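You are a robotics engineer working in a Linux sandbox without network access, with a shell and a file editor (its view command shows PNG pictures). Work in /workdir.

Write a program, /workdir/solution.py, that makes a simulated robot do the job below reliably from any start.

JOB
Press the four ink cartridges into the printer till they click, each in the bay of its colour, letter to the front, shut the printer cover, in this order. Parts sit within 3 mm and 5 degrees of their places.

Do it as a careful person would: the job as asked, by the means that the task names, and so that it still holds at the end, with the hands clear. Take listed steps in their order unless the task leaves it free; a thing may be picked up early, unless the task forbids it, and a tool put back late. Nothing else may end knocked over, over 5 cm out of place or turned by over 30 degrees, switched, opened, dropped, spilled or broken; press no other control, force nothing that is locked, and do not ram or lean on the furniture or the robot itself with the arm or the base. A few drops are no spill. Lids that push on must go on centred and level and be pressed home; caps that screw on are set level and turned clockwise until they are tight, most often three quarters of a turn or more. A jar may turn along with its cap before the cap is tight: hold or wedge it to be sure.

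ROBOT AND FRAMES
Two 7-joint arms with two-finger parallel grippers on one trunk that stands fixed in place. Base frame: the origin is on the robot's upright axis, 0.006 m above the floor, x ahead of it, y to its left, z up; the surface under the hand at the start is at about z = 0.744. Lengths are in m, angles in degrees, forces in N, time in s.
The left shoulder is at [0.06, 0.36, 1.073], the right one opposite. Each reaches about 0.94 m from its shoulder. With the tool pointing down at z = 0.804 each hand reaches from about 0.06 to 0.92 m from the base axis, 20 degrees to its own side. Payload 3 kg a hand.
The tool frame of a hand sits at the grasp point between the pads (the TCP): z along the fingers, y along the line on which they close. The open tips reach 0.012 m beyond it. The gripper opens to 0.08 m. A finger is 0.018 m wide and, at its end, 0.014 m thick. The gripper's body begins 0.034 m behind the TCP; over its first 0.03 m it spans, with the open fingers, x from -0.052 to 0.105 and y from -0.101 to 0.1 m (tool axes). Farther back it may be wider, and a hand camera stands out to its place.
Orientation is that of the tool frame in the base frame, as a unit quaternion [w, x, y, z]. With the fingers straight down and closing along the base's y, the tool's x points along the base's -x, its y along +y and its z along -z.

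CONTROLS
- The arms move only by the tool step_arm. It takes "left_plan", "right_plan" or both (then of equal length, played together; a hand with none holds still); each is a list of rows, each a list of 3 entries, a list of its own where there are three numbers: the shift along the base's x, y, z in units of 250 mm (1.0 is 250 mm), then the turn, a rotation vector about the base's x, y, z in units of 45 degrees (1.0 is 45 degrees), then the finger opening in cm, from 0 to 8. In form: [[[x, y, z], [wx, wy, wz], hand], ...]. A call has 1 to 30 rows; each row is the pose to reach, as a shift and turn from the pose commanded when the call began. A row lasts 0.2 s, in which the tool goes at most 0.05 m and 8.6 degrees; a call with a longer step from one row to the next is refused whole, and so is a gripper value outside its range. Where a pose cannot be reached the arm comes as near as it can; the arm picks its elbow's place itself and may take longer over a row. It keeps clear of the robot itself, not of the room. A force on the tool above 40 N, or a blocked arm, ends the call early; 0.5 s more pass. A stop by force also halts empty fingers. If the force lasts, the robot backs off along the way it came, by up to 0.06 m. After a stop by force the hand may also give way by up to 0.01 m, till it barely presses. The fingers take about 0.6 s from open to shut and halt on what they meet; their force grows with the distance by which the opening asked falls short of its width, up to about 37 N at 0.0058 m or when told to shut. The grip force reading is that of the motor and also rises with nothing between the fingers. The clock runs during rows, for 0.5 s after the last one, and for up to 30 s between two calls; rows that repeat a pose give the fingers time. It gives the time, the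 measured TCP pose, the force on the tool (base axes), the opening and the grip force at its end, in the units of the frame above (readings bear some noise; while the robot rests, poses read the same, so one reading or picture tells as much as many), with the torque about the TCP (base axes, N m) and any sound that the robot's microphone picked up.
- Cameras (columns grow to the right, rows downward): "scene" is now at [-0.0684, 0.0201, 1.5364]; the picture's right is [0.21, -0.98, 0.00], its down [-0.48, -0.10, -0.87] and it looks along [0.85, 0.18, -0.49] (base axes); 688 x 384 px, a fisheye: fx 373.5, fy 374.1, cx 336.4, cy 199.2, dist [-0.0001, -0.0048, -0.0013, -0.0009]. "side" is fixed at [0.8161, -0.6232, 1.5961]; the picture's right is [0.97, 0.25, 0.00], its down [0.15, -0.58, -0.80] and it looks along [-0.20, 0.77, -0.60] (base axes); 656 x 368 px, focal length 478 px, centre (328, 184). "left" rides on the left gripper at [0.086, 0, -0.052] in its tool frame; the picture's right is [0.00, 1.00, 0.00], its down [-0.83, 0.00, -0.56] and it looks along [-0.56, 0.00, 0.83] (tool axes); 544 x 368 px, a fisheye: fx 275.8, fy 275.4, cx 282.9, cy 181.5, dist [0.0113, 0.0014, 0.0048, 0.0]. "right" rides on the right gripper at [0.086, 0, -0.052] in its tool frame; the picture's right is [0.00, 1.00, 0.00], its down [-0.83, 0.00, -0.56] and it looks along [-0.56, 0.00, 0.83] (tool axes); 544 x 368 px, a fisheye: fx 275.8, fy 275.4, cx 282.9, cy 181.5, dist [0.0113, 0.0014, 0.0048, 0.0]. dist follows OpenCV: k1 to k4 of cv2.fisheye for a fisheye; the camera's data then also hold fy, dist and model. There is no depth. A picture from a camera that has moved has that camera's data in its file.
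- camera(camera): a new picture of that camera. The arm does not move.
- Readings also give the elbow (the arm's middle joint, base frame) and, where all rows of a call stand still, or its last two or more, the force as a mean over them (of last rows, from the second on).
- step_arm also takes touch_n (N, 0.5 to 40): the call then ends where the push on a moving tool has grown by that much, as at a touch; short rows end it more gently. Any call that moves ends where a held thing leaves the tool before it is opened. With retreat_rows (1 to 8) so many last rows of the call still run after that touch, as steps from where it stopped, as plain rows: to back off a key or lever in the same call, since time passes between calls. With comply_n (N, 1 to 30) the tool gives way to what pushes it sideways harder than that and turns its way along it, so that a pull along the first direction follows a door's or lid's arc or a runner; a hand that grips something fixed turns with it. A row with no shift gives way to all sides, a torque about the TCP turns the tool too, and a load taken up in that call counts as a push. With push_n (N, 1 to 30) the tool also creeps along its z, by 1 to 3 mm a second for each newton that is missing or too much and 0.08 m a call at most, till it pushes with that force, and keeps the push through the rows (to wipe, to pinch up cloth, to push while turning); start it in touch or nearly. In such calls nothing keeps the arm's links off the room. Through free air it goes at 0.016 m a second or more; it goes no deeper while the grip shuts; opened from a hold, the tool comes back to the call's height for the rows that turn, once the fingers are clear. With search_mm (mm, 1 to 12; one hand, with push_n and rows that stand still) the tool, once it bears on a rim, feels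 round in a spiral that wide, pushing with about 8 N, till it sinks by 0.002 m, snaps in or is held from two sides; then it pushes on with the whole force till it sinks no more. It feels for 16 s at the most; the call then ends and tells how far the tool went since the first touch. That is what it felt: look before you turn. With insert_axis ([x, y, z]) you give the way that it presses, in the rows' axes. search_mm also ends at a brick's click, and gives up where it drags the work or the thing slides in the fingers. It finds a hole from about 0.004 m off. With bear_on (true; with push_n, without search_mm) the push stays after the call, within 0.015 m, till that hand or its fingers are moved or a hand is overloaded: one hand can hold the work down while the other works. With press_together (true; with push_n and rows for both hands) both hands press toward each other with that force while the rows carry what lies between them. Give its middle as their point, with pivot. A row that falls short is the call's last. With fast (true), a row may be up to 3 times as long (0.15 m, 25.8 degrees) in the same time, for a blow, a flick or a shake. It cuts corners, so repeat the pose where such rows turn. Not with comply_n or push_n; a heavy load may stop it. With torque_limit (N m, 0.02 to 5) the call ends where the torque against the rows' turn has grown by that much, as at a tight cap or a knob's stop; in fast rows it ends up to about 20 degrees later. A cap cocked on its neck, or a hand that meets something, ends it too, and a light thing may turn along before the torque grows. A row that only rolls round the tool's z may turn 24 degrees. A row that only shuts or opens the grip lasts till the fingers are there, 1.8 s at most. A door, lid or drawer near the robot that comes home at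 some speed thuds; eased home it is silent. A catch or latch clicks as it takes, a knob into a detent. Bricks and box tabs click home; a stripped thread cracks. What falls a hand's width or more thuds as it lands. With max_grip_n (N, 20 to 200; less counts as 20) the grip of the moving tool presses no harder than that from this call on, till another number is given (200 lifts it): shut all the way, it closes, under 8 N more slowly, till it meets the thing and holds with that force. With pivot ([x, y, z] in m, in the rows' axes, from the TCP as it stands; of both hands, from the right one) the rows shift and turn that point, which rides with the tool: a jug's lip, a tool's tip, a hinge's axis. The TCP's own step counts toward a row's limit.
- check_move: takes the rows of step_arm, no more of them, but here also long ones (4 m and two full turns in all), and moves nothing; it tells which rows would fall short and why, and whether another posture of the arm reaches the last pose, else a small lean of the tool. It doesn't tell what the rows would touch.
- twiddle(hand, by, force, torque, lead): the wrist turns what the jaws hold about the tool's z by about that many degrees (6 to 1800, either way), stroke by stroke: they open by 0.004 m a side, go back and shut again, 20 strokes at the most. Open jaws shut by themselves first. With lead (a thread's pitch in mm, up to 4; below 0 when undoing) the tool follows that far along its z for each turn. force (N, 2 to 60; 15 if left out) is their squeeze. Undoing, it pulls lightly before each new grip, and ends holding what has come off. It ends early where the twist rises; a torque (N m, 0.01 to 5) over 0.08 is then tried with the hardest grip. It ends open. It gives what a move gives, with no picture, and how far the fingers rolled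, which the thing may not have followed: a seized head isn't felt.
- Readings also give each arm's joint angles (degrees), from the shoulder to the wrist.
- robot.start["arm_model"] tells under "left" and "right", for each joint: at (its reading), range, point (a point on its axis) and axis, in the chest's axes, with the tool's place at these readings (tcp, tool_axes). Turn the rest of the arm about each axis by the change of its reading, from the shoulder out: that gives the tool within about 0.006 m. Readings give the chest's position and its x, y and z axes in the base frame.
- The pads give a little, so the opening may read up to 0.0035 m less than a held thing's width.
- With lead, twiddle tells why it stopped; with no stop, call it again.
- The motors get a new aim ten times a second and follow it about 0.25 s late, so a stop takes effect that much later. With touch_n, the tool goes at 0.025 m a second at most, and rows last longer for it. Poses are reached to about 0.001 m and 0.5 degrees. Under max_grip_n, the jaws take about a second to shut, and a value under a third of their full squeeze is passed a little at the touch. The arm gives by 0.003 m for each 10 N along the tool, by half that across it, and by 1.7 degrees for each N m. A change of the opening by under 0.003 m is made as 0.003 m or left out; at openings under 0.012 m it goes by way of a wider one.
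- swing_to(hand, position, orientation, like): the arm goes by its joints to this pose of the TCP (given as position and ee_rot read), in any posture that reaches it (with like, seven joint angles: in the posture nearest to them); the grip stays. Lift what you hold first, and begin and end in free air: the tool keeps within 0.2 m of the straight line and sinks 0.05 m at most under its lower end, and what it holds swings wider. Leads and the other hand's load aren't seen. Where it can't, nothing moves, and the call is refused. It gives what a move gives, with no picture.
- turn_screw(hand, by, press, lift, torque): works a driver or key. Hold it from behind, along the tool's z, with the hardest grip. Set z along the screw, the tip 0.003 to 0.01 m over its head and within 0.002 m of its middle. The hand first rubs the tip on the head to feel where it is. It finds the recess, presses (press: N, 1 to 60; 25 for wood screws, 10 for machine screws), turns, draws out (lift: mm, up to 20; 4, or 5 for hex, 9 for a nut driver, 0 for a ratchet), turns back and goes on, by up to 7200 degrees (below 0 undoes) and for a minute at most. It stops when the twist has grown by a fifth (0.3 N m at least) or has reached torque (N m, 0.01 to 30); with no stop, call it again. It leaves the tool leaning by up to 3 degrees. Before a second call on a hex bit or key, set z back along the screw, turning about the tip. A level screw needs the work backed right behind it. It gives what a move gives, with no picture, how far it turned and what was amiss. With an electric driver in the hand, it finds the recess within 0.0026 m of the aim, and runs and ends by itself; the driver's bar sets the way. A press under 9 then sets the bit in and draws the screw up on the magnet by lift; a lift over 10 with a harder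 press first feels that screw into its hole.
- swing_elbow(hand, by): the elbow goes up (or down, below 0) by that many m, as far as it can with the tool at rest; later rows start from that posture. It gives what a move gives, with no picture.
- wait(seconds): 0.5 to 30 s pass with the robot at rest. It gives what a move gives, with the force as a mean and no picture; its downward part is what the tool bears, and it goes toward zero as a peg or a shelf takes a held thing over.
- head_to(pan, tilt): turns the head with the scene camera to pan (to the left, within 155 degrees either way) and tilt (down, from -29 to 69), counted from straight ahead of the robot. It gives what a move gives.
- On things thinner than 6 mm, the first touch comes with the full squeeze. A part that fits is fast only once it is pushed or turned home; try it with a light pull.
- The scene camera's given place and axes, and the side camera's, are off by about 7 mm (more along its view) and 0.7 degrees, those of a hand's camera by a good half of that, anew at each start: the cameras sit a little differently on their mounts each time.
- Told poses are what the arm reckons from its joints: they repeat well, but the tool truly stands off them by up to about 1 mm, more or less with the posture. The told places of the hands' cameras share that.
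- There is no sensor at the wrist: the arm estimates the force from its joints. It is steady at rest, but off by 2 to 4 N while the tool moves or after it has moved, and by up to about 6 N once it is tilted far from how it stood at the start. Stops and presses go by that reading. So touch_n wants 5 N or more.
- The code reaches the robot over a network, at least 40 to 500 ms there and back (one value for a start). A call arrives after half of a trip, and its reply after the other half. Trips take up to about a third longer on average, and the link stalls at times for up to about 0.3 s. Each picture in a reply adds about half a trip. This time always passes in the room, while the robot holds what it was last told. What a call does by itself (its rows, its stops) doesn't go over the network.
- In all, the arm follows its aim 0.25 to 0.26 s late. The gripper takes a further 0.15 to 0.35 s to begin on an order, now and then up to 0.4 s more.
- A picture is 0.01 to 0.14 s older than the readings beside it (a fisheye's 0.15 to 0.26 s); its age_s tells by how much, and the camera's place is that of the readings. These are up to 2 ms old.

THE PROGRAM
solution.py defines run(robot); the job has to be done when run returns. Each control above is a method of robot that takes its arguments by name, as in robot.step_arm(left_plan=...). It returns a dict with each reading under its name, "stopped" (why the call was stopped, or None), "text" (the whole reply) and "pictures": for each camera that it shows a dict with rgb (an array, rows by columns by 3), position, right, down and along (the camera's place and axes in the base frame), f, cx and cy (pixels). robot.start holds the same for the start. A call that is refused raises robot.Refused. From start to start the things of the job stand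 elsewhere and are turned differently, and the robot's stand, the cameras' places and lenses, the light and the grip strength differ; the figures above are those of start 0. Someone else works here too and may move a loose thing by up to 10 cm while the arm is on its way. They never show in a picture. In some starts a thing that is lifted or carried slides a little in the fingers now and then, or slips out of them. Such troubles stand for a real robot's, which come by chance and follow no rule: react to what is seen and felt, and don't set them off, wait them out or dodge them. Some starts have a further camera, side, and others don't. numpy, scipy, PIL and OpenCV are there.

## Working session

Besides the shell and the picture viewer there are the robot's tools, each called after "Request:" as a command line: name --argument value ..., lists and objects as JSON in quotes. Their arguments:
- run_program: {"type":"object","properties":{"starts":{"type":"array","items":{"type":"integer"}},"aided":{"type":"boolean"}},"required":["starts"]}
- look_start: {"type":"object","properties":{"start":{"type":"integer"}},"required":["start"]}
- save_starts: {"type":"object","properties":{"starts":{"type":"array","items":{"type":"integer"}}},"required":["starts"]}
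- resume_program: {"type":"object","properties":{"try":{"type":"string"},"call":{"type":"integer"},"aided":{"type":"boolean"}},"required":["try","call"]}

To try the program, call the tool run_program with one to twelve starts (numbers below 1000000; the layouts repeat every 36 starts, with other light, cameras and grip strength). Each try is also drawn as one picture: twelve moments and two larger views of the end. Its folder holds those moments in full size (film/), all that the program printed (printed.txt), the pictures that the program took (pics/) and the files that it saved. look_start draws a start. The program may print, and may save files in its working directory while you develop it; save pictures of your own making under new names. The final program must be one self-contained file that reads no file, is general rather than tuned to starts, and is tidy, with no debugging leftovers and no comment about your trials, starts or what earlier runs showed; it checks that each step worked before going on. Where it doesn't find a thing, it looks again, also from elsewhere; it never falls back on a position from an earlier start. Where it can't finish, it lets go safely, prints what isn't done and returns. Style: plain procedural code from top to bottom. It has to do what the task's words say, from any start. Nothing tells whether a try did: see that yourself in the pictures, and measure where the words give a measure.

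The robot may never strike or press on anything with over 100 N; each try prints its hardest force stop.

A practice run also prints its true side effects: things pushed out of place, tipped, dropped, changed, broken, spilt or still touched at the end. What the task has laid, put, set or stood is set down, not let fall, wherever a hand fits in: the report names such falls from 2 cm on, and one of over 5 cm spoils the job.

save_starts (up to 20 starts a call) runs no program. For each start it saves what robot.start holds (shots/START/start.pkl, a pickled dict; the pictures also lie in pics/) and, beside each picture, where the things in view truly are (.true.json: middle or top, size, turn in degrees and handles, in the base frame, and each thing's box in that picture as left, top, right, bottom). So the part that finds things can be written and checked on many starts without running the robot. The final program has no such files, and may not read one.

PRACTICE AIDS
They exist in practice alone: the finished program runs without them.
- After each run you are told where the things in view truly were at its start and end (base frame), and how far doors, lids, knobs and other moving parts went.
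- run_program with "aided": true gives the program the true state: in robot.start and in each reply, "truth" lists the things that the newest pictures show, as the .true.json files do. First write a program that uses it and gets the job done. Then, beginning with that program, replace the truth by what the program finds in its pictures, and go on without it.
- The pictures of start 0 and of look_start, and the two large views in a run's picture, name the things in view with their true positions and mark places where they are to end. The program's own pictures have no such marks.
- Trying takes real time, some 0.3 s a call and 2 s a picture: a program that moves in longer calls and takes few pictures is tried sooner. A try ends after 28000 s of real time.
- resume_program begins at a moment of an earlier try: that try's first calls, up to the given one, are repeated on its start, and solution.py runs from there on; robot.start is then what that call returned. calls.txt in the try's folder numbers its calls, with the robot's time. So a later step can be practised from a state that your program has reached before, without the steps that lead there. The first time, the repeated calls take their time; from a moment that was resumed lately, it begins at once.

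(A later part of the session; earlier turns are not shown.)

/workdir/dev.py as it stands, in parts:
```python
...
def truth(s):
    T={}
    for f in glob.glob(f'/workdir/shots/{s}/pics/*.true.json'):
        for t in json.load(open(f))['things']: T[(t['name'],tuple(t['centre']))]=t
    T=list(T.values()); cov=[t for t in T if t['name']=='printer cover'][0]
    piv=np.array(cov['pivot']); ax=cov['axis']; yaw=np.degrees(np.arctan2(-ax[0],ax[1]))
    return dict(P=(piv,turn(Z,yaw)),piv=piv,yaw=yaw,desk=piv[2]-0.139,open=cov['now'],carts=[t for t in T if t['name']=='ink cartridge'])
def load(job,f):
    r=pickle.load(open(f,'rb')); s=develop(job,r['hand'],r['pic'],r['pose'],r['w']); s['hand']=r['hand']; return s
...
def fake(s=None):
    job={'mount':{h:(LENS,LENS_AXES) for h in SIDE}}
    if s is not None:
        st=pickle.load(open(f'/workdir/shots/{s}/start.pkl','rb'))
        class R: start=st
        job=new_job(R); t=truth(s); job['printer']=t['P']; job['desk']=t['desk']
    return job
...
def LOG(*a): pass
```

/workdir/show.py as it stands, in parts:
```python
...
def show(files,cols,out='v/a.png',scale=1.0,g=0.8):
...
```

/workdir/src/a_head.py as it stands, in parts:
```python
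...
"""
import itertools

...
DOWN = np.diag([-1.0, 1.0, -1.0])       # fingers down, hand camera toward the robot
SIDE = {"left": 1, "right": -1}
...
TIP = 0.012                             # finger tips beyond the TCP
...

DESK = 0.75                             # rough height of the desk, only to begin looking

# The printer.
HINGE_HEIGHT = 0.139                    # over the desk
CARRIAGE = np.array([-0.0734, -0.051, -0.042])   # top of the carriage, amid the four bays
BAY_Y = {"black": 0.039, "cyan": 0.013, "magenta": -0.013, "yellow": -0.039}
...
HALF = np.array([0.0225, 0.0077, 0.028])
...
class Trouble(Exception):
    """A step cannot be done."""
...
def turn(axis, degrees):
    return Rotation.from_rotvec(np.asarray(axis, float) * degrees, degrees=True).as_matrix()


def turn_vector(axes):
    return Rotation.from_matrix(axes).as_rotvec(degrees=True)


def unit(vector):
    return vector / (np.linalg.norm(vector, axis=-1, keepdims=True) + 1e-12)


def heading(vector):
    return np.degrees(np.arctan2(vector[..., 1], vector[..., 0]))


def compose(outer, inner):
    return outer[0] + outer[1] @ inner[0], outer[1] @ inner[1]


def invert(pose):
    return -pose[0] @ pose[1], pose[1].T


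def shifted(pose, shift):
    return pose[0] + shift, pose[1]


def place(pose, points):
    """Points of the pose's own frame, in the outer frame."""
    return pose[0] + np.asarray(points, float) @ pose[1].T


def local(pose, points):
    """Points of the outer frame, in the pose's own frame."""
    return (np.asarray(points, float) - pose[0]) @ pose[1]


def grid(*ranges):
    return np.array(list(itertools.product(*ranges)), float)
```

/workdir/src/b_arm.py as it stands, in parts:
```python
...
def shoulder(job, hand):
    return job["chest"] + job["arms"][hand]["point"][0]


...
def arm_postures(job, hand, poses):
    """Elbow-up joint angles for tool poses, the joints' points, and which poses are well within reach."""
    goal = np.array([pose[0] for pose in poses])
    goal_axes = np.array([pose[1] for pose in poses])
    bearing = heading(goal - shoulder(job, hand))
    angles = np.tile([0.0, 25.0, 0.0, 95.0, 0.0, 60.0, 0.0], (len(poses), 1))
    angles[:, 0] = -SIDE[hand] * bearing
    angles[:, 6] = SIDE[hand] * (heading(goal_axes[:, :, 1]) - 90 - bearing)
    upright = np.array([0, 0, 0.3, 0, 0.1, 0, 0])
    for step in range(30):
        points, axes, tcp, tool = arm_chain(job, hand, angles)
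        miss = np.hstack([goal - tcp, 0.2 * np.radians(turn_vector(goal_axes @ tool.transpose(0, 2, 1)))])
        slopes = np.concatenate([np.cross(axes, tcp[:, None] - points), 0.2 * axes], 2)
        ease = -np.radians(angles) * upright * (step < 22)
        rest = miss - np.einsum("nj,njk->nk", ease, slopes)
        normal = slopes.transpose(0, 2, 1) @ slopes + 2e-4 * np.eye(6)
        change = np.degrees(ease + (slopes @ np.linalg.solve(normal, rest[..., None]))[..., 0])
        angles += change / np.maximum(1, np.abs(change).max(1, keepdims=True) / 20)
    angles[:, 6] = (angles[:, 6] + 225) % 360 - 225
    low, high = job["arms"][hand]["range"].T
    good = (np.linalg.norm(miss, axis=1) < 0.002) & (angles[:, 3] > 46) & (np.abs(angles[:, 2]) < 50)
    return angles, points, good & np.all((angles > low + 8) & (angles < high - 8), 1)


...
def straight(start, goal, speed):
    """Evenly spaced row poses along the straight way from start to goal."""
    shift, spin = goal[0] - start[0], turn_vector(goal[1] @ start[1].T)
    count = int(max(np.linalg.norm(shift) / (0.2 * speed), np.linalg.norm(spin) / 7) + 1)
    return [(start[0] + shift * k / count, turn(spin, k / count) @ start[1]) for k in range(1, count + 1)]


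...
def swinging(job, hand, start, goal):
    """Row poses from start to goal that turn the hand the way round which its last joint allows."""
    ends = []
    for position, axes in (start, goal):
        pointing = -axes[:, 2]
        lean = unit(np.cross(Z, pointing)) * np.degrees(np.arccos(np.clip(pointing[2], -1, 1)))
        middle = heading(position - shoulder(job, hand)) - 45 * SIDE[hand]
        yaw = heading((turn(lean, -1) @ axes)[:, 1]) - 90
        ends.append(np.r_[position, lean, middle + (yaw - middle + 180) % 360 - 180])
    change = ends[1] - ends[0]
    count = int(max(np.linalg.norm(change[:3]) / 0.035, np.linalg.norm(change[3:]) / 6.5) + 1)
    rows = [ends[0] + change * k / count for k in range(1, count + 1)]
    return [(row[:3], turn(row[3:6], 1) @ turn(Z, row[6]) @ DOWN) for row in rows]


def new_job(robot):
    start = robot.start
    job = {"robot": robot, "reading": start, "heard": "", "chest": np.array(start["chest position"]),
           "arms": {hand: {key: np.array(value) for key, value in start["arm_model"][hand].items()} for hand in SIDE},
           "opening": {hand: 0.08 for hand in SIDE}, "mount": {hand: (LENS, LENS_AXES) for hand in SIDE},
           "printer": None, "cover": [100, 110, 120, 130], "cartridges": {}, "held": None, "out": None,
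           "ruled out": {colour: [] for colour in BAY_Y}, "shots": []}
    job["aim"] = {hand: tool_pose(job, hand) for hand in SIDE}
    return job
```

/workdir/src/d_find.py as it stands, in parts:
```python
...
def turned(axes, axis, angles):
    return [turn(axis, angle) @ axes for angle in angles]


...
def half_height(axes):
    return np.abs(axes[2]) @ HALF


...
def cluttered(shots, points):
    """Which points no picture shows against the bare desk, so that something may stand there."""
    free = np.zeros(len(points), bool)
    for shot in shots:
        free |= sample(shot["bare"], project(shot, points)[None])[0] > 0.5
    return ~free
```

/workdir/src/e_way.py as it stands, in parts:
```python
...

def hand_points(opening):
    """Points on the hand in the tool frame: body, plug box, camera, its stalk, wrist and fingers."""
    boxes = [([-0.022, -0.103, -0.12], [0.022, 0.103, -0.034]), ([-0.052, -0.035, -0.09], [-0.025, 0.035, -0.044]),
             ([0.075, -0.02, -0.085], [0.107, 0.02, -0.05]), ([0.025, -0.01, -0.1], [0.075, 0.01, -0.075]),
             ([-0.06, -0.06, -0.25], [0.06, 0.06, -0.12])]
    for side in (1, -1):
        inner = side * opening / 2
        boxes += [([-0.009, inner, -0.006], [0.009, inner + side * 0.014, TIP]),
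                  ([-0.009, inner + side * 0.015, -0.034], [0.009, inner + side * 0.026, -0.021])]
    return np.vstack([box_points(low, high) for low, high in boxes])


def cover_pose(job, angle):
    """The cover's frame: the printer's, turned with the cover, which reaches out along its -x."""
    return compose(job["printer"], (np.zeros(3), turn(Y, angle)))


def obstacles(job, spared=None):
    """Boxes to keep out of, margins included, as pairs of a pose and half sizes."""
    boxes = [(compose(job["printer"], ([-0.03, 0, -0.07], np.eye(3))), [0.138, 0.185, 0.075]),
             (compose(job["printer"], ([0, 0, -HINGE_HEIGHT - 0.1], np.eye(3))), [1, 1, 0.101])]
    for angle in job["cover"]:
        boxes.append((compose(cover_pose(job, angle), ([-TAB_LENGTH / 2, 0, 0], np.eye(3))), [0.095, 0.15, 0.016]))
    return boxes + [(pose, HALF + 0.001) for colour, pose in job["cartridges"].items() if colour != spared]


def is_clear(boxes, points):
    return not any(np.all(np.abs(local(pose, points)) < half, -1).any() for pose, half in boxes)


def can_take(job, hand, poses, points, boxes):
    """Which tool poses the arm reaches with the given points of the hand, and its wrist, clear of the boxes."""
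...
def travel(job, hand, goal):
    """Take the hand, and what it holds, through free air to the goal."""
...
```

```bash
cd /workdir && cat dev.py show.py sim1.py t11.py; ls runs; cat runs/006_start0/calls.txt | head -50
```

```text
import pickle,glob,os,sys,time,json,re
for _f in sorted(glob.glob('/workdir/src/[a-w]_*.py')): exec(compile(open(_f).read(),_f,'exec'))
np.set_printoptions(precision=2,suppress=True,linewidth=200)
def truth(s):
    T={}
    for f in glob.glob(f'/workdir/shots/{s}/pics/*.true.json'):
        for t in json.load(open(f))['things']: T[(t['name'],tuple(t['centre']))]=t
    T=list(T.values()); cov=[t for t in T if t['name']=='printer cover'][0]
    piv=np.array(cov['pivot']); ax=cov['axis']; yaw=np.degrees(np.arctan2(-ax[0],ax[1]))
    return dict(P=(piv,turn(Z,yaw)),piv=piv,yaw=yaw,desk=piv[2]-0.139,open=cov['now'],carts=[t for t in T if t['name']=='ink cartridge'])
def load(job,f):
    r=pickle.load(open(f,'rb')); s=develop(job,r['hand'],r['pic'],r['pose'],r['w']); s['hand']=r['hand']; return s
def u8(rgb,g=0.7,k=200): return np.clip(k*np.clip(rgb,0,9)**g,0,255).astype(np.uint8).copy()
def ortho(shot,pose,ur,vr,res,u=X,v=Y):
    a=np.arange(ur[0],ur[1]+1e-9,res); b=np.arange(vr[0],vr[1]+1e-9,res)
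    return sample(shot['rgb'],project(shot,place(pose,a[None,:,None]*u+b[:,None,None]*v)))
def ticks(img,ur,vr,res,step=10,col=(255,255,0)):
    for a in range(int(np.ceil(ur[0]*1000/step))*step,int(ur[1]*1000)+1,step):
        x=int(round((a/1000-ur[0])/res)); cv2.line(img,(x,0),(x,8),col,1); cv2.putText(img,str(a),(x+2,20),0,0.4,col,1)
    for b in range(int(np.ceil(vr[0]*1000/step))*step,int(vr[1]*1000)+1,step):
        y=int(round((b/1000-vr[0])/res)); cv2.line(img,(0,y),(8,y),col,1); cv2.putText(img,str(b),(10,y+4),0,0.4,col,1)
    return img
def overlay(shot,items,zoom=3,size=None,label=''):
    im=cv2.resize(u8(shot['rgb']),None,fx=zoom,fy=zoom,interpolation=cv2.INTER_CUBIC); allp=[]
    for pose,edges in items:
        px=(project(shot,place(pose,visible(shot,pose,edges)[:,:3]))+0.5)*zoom-0.5; allp.append(px)
        for p in px: cv2.circle(im,(int(p[0]*16),int(p[1]*16)),16,(255,0,0),-1,cv2.LINE_AA,4)
    if size:
        allp=np.vstack(allp); c=(allp.min(0)+allp.max(0))/2 if len(allp) else np.array([272,184])*zoom
        im=cv2.getRectSubPix(im,size,(float(round(c[0])),float(round(c[1]))))
    cv2.putText(im,label,(3,16),0,0.5,(0,255,0),1); return im
def tile(ims,cols,out='/workdir/v/a.png'):
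    ims=list(ims)
    while len(ims)%cols: ims.append(np.zeros_like(ims[0]))
    cv2.imwrite(out,np.vstack([np.hstack(ims[k:k+cols]) for k in range(0,len(ims),cols)])[:,:,::-1])

def fake(s=None):
    job={'mount':{h:(LENS,LENS_AXES) for h in SIDE}}
    if s is not None:
        st=pickle.load(open(f'/workdir/shots/{s}/start.pkl','rb'))
        class R: start=st
        job=new_job(R); t=truth(s); job['printer']=t['P']; job['desk']=t['desk']
    return job
def loadrun(d,pat):
    out=[]
    for f in sorted(glob.glob(f'{d}/{pat}.pkl')):
        r=pickle.load(open(f,'rb')); job=dict(r['job']); out.append(load(job,f)); out[-1]['job']=job; out[-1]['file']=f
    return out
def surveyshots(d,n=9):
    L=loadrun(d,'*_survey')[:n]; job=L[-1]['job']; job['mount']=dict(job['mount']); calibrate(job,'left',[s for s in L if s['hand']=='left'])
    return job,[desk_view(s) for s in L]

def LOG(*a): pass
import pickle,sys,cv2,numpy as np,os
def show(files,cols,out='v/a.png',scale=1.0,g=0.8):
    ims=[]
    for f in files:
        if not os.path.exists(f): ims.append(np.zeros((368,544,3),np.uint8)); continue
        i=pickle.load(open(f,'rb'))['pic']['rgb']; i=(255*(i/255.)**g).astype(np.uint8).copy()
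        cv2.putText(i,f.split('start')[-1][:-4],(5,20),0,0.6,(255,255,0),2); ims.append(i)
    while len(ims)%cols: ims.append(np.zeros_like(ims[0]))
    M=np.vstack([np.hstack(ims[k:k+cols]) for k in range(0,len(ims),cols)])
    if scale!=1: M=cv2.resize(M,None,fx=scale,fy=scale,interpolation=cv2.INTER_AREA if scale<1 else cv2.INTER_CUBIC)
    cv2.imwrite(out,M[:,:,::-1])
from dev import *
import dev
F={**pickle.load(open('v/founda.pkl','rb')),**pickle.load(open('v/foundb.pkl','rb'))}
COL=['cyan','magenta','black','yellow']
def truecarts(s):
    t=truth(s); tray=[c for c in t['carts'] if c['centre'][2]-t['desk']>0.031]
    tray.sort(key=lambda c:local(t['P'],c['centre'])[1])
    return {COL[k]:nudged((np.array(c['centre']),turn(Z,c['yaw']+90)),np.r_[-.002,0,0,0,0,0]) for k,c in enumerate(tray)}
for s in map(int,sys.argv[1:]):
    t0=time.time()
    if (s,'black') in F:
        j2,shots=surveyshots(f'runs/008_start{s}'); job=fake(s); job['shots']=shots; job['cartridges']={c:F[s,c] for c in INK}; dev.cluttered=cluttered
    else:
        job=fake(s); job['cartridges']=truecarts(s); dev.cluttered=lambda sh,p:np.zeros(len(p),bool)
    job['failed grips']=[]; line=[]
    def follow(job,hand,rows,**o): job['aim'][hand]=rows[-1]
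    dev.follow=follow; park(job,'left'); park(job,'right')
    order=sorted(job['cartridges'],key=lambda c:(moves_left(job['cartridges'][c][1]),-local(job['printer'],job['cartridges'][c][0])[1]))
    for c in order:
        line.append('| '+c[0])
        try:
          for k in range(5):
            hand,tool,roll=choose_grip(job,c); pose=job['cartridges'][c]; held=compose(invert(tool),pose)
            lean=np.degrees(np.arccos(np.clip(-tool[1][2,2],-1,1)))*np.sign(tool[1][2,0])
            cl=clutter_cost(job,place(tool,hand_points(opening_for(held))))
            line.append(f"{hand[0].upper()}{'xyz'[np.abs(held[1][1]).argmax()]}{lean:+.0f}"+('r' if roll else '')+(f'({cl:.1f})' if cl>.05 else ''))
            job['opening'][hand]=opening_for(held); travel(job,hand,shifted(tool,0.045*Z))
            job['aim'][hand]=shifted(tool,0.07*Z); job['held']=held; del job['cartridges'][c]; job['opening'][hand]=0
            if fits_bay(hand,held):
                travel(job,hand,compose(bay_pose(job,c,-0.055),invert(held))); job['held']=None; break
            new=resting_place(job,hand,c,held,turn(tool[1][:,1],roll)@pose[1],free_spot(job,c))
            travel(job,hand,shifted(compose(new,invert(held)),0.025*Z)); job['held']=None; job['cartridges'][c]=new; job['aim'][hand]=shifted(job['aim'][hand],0.035*Z)
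        except Trouble as e: line.append(f'!!{e}'); job['held']=None; job['cartridges'].pop(c,None)
    print(s,*line,round(time.time()-t0),flush=True)
from dev import *
F={**pickle.load(open('v/founda.pkl','rb')),**pickle.load(open('v/foundb.pkl','rb'))}
def dist(boxes,pts): return min(np.max(np.abs(local(p,pts))-h,1).min() for p,h in boxes)
for s,c in ((10,'cyan'),(21,'magenta'),(22,'cyan'),(16,'black')):
    job=fake(s); pose=F[s,c]; print(s,c,local(job['printer'],pose[0])*1000,heading(local((0*X,job['printer'][1]),pose[1][:,0])).round())
    level=np.flatnonzero(np.abs(pose[1][2])<.7)
    for cl in level:
      for sign in (1,-1):
        line=[]
        for lean in range(-60,61,12):
            across=unit(sign*pose[1][:,cl]*[1,1,0]); axes=turn(across,lean)@np.stack([np.cross(Z,across),across,-Z],1)
            tool=(pose[0]+half_height(pose[1])*Z,axes); pts=place(tool,hand_points(2*HALF[cl]+.009)); b=obstacles(job)
            r=''.join(h[0].upper() if arm_postures(job,h,[tool])[2][0] else '-' for h in SIDE)
            line.append(f"{lean}:{dist(b[:1],pts)*1000:.0f},{dist(b[1:2],pts)*1000:.0f},{dist(b[2:],pts)*1000:.0f}{r}")
        print('  ','xyz'[cl],sign,*line)
003_start0
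005_start0
006_start0
007_start0
007_start1
007_start10
007_start11
007_start2
007_start3
007_start4
007_start5
007_start6
007_start7
007_start8
007_start9
008_start10
008_start13
008_start14
008_start16
008_start18
008_start21
008_start22
008_start27
008_start34
008_start5
008_start7
008_start9
1 3.4 s step_arm
2 5.0 s step_arm
3 6.2 s wait
4 6.2 s camera
5 7.4 s step_arm
6 9.4 s step_arm
7 10.4 s step_arm
8 11.6 s wait
9 11.6 s camera
10 13.1 s step_arm
11 15.4 s step_arm
12 17.0 s step_arm
13 18.2 s wait
14 18.3 s camera
15 21.1 s step_arm
16 23.1 s step_arm
17 25.1 s step_arm
18 26.7 s step_arm
19 27.9 s wait
20 28.0 s camera
21 28.1 s camera
22 30.0 s step_arm
23 31.3 s step_arm
24 32.9 s step_arm
25 33.0 s camera
26 37.2 s step_arm
27 37.3 s camera
28 38.1 s step_arm
29 40.3 s step_arm
30 40.4 s camera
31 41.2 s step_arm
32 43.6 s step_arm
33 43.7 s camera
34 44.5 s step_arm
35 47.3 s step_arm
36 47.4 s camera
37 48.2 s step_arm
38 49.4 s step_arm
39 50.6 s wait
40 50.7 s camera
41 52.5 s step_arm
42 55.9 s step_arm
43 58.8 s step_arm
44 60.4 s step_arm
45 61.6 s wait
46 61.7 s camera
47 62.8 s step_arm
48 64.6 s step_arm
49 65.6 s step_arm
50 66.8 s wait
```

View /workdir/start0/pics/000_side.png

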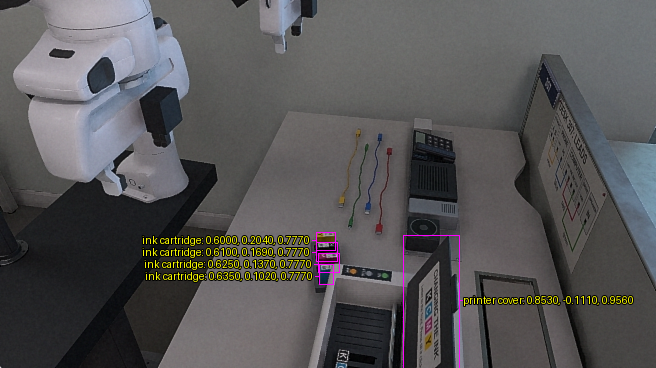

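```bash
cd /workdir && python -c "
from show import *
import glob
fs=[]
for s in (5,10,16,21,22,34):
    g=sorted(glob.glob(f'runs/008_start{s}/*_survey.pkl')); fs.append(g[0])
show(fs,3)
"; ls runs/008_start5
```

```text
00_find_printer.pkl
01_find_printer.pkl
02_find_printer.pkl
03_survey.pkl
04_survey.pkl
05_survey.pkl
calls.txt
film
film.png
pics
printed.txt
solution.py
```

View /workdir/v/a.png

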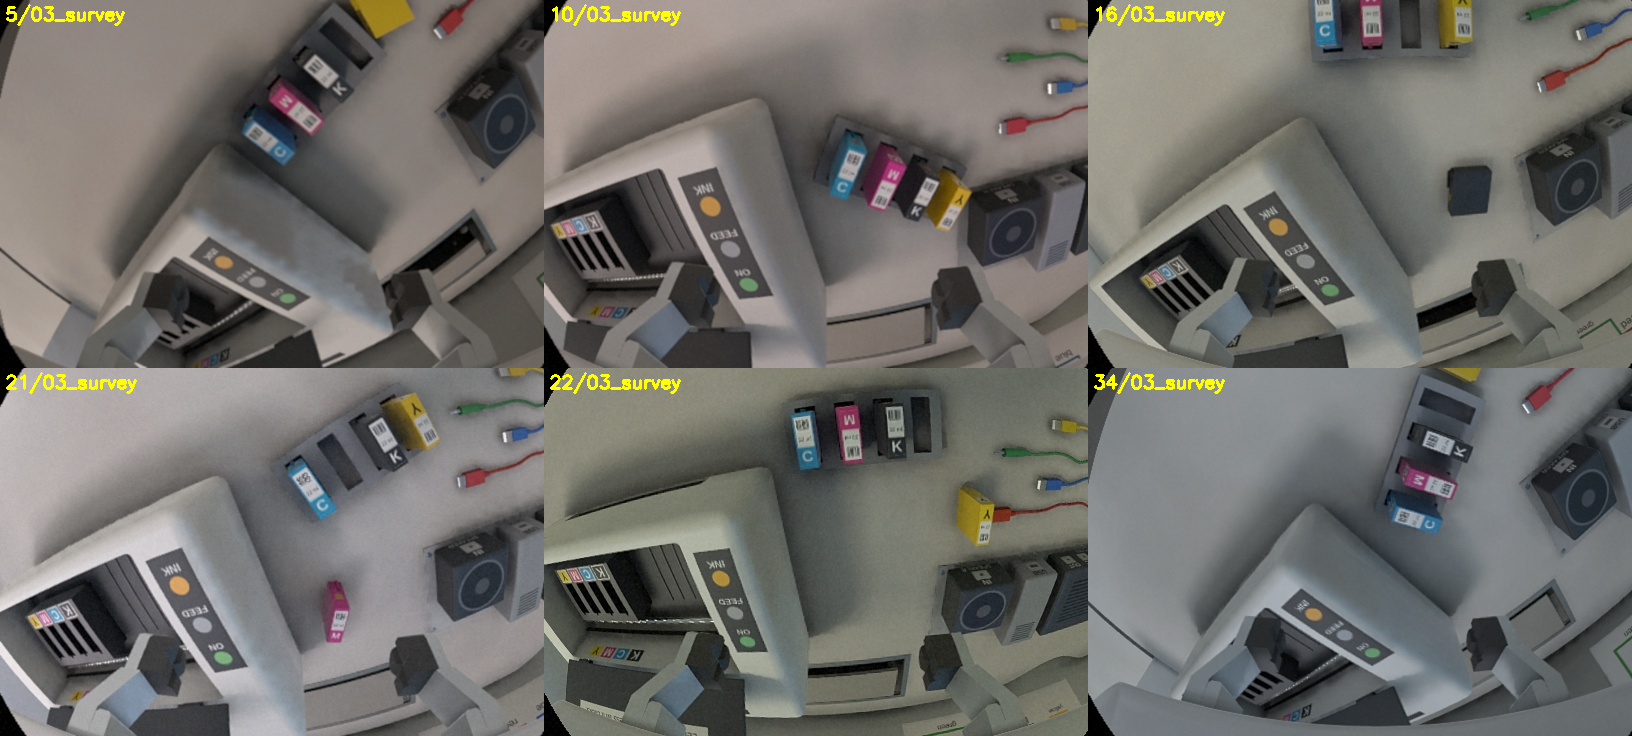

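```bash
cd /workdir && python -c "
from dev import *
for s in range(36):
    t=truth(s); job=fake(s); th=t['open']
    tab=place(cover_pose(job,th),[-0.166,0,0])
    print(s,t['piv'].round(3),round(t['yaw']),round(th), 'tab dist R %.3f L %.3f'%tuple(np.linalg.norm((tab-shoulder(job,h))[:2]) for h in ('right','left')), 'bearing R %.0f L %.0f'%tuple(heading(tab-shoulder(job,h))-t['yaw'] for h in ('right','left')))
import json,glob
for f in glob.glob('shots/0/pics/*.true.json')[:1]:
    print([t for t in json.load(open(f))['things'] if t['name']=='printer cover'])
"
```

```text
0 [ 0.82 -0.11  0.88] 5 112 tab dist R 0.865 L 0.950 bearing R 12 L -34
1 [ 0.7  -0.22  0.89] -4 117 tab dist R 0.730 L 0.926 bearing R 15 L -35
2 [ 0.8  -0.25  0.9 ] 6 110 tab dist R 0.806 L 1.001 bearing R 2 L -43
3 [ 0.77 -0.21  0.89] -7 108 tab dist R 0.769 L 0.953 bearing R 17 L -31
4 [ 0.69 -0.23  0.9 ] -7 114 tab dist R 0.712 L 0.922 bearing R 17 L -34
5 [ 0.76 -0.35  0.9 ] 6 106 tab dist R 0.741 L 1.020 bearing R -5 L -50
6 [ 0.72 -0.18  0.89] -11 110 tab dist R 0.740 L 0.911 bearing R 24 L -27
7 [ 0.78 -0.26  0.89] -10 113 tab dist R 0.791 L 1.005 bearing R 16 L -29
8 [ 0.81 -0.19  0.9 ] -9 115 tab dist R 0.836 L 0.991 bearing R 20 L -26
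9 [ 0.79 -0.23  0.9 ] 10 107 tab dist R 0.791 L 0.968 bearing R 1 L -46
10 [ 0.8  -0.16  0.89] -9 120 tab dist R 0.841 L 0.981 bearing R 22 L -24
11 [ 0.76 -0.05  0.89] -1 120 tab dist R 0.837 L 0.882 bearing R 22 L -27
12 [ 0.72 -0.2   0.9 ] -1 120 tab dist R 0.766 L 0.932 bearing R 13 L -36
13 [ 0.84 -0.22  0.89] -3 111 tab dist R 0.849 L 1.020 bearing R 12 L -32
14 [ 0.78 -0.04  0.88] 10 124 tab dist R 0.878 L 0.902 bearing R 12 L -35
15 [ 0.71 -0.25  0.88] -9 120 tab dist R 0.736 L 0.962 bearing R 16 L -32
16 [ 0.77 -0.27  0.89] -5 116 tab dist R 0.783 L 1.008 bearing R 11 L -35
17 [ 0.79 -0.15  0.88] 1 110 tab dist R 0.808 L 0.935 bearing R 14 L -34
18 [ 0.81 -0.16  0.89] 7 111 tab dist R 0.840 L 0.962 bearing R 7 L -40
19 [ 0.7  -0.14  0.9 ] -3 116 tab dist R 0.745 L 0.875 bearing R 20 L -32
20 [ 0.73 -0.22  0.89] -12 115 tab dist R 0.748 L 0.948 bearing R 22 L -27
21 [ 0.73 -0.28  0.88] -13 112 tab dist R 0.734 L 0.980 bearing R 19 L -28
22 [ 0.81 -0.15  0.89] -14 123 tab dist R 0.855 L 0.991 bearing R 26 L -19
23 [ 0.83 -0.25  0.89] -1 108 tab dist R 0.828 L 1.024 bearing R 9 L -36
24 [ 0.76 -0.13  0.89] 4 113 tab dist R 0.803 L 0.909 bearing R 13 L -36
25 [ 0.79 -0.13  0.88] 10 116 tab dist R 0.838 L 0.934 bearing R 7 L -41
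26 [ 0.75 -0.26  0.88] -12 120 tab dist R 0.779 L 1.001 bearing R 18 L -28
27 [ 0.77 -0.26  0.89] -12 106 tab dist R 0.755 L 0.981 bearing R 19 L -28
28 [ 0.76 -0.29  0.89] -12 115 tab dist R 0.769 L 1.018 bearing R 15 L -30
29 [ 0.7  -0.13  0.89] -1 120 tab dist R 0.756 L 0.871 bearing R 19 L -33
30 [ 0.8  -0.11  0.89] -6 120 tab dist R 0.854 L 0.947 bearing R 23 L -24
31 [ 0.75 -0.32  0.89] -14 124 tab dist R 0.781 L 1.053 bearing R 15 L -28
32 [ 0.86 -0.2   0.88] 3 107 tab dist R 0.862 L 1.015 bearing R 7 L -37
33 [ 0.73 -0.34  0.89] -10 114 tab dist R 0.735 L 1.026 bearing R 10 L -34
34 [ 0.85 -0.24  0.88] 12 120 tab dist R 0.881 L 1.047 bearing R -3 L -46
35 [ 0.83 -0.25  0.9 ] -5 117 tab dist R 0.852 L 1.044 bearing R 12 L -31
[{'name': 'printer cover', 'centre': [0.853, -0.111, 0.956], 'handles': [[0.884, -0.109, 1.034]], 'moves': 'turns', 'axis': [-0.08, 1.0, 0.0], 'pivot': [0.825, -0.113, 0.883], 'now': 112.1, 'shut_open': [0.0, 125.0], 'box': [403, 235, 459, 368]}]
```

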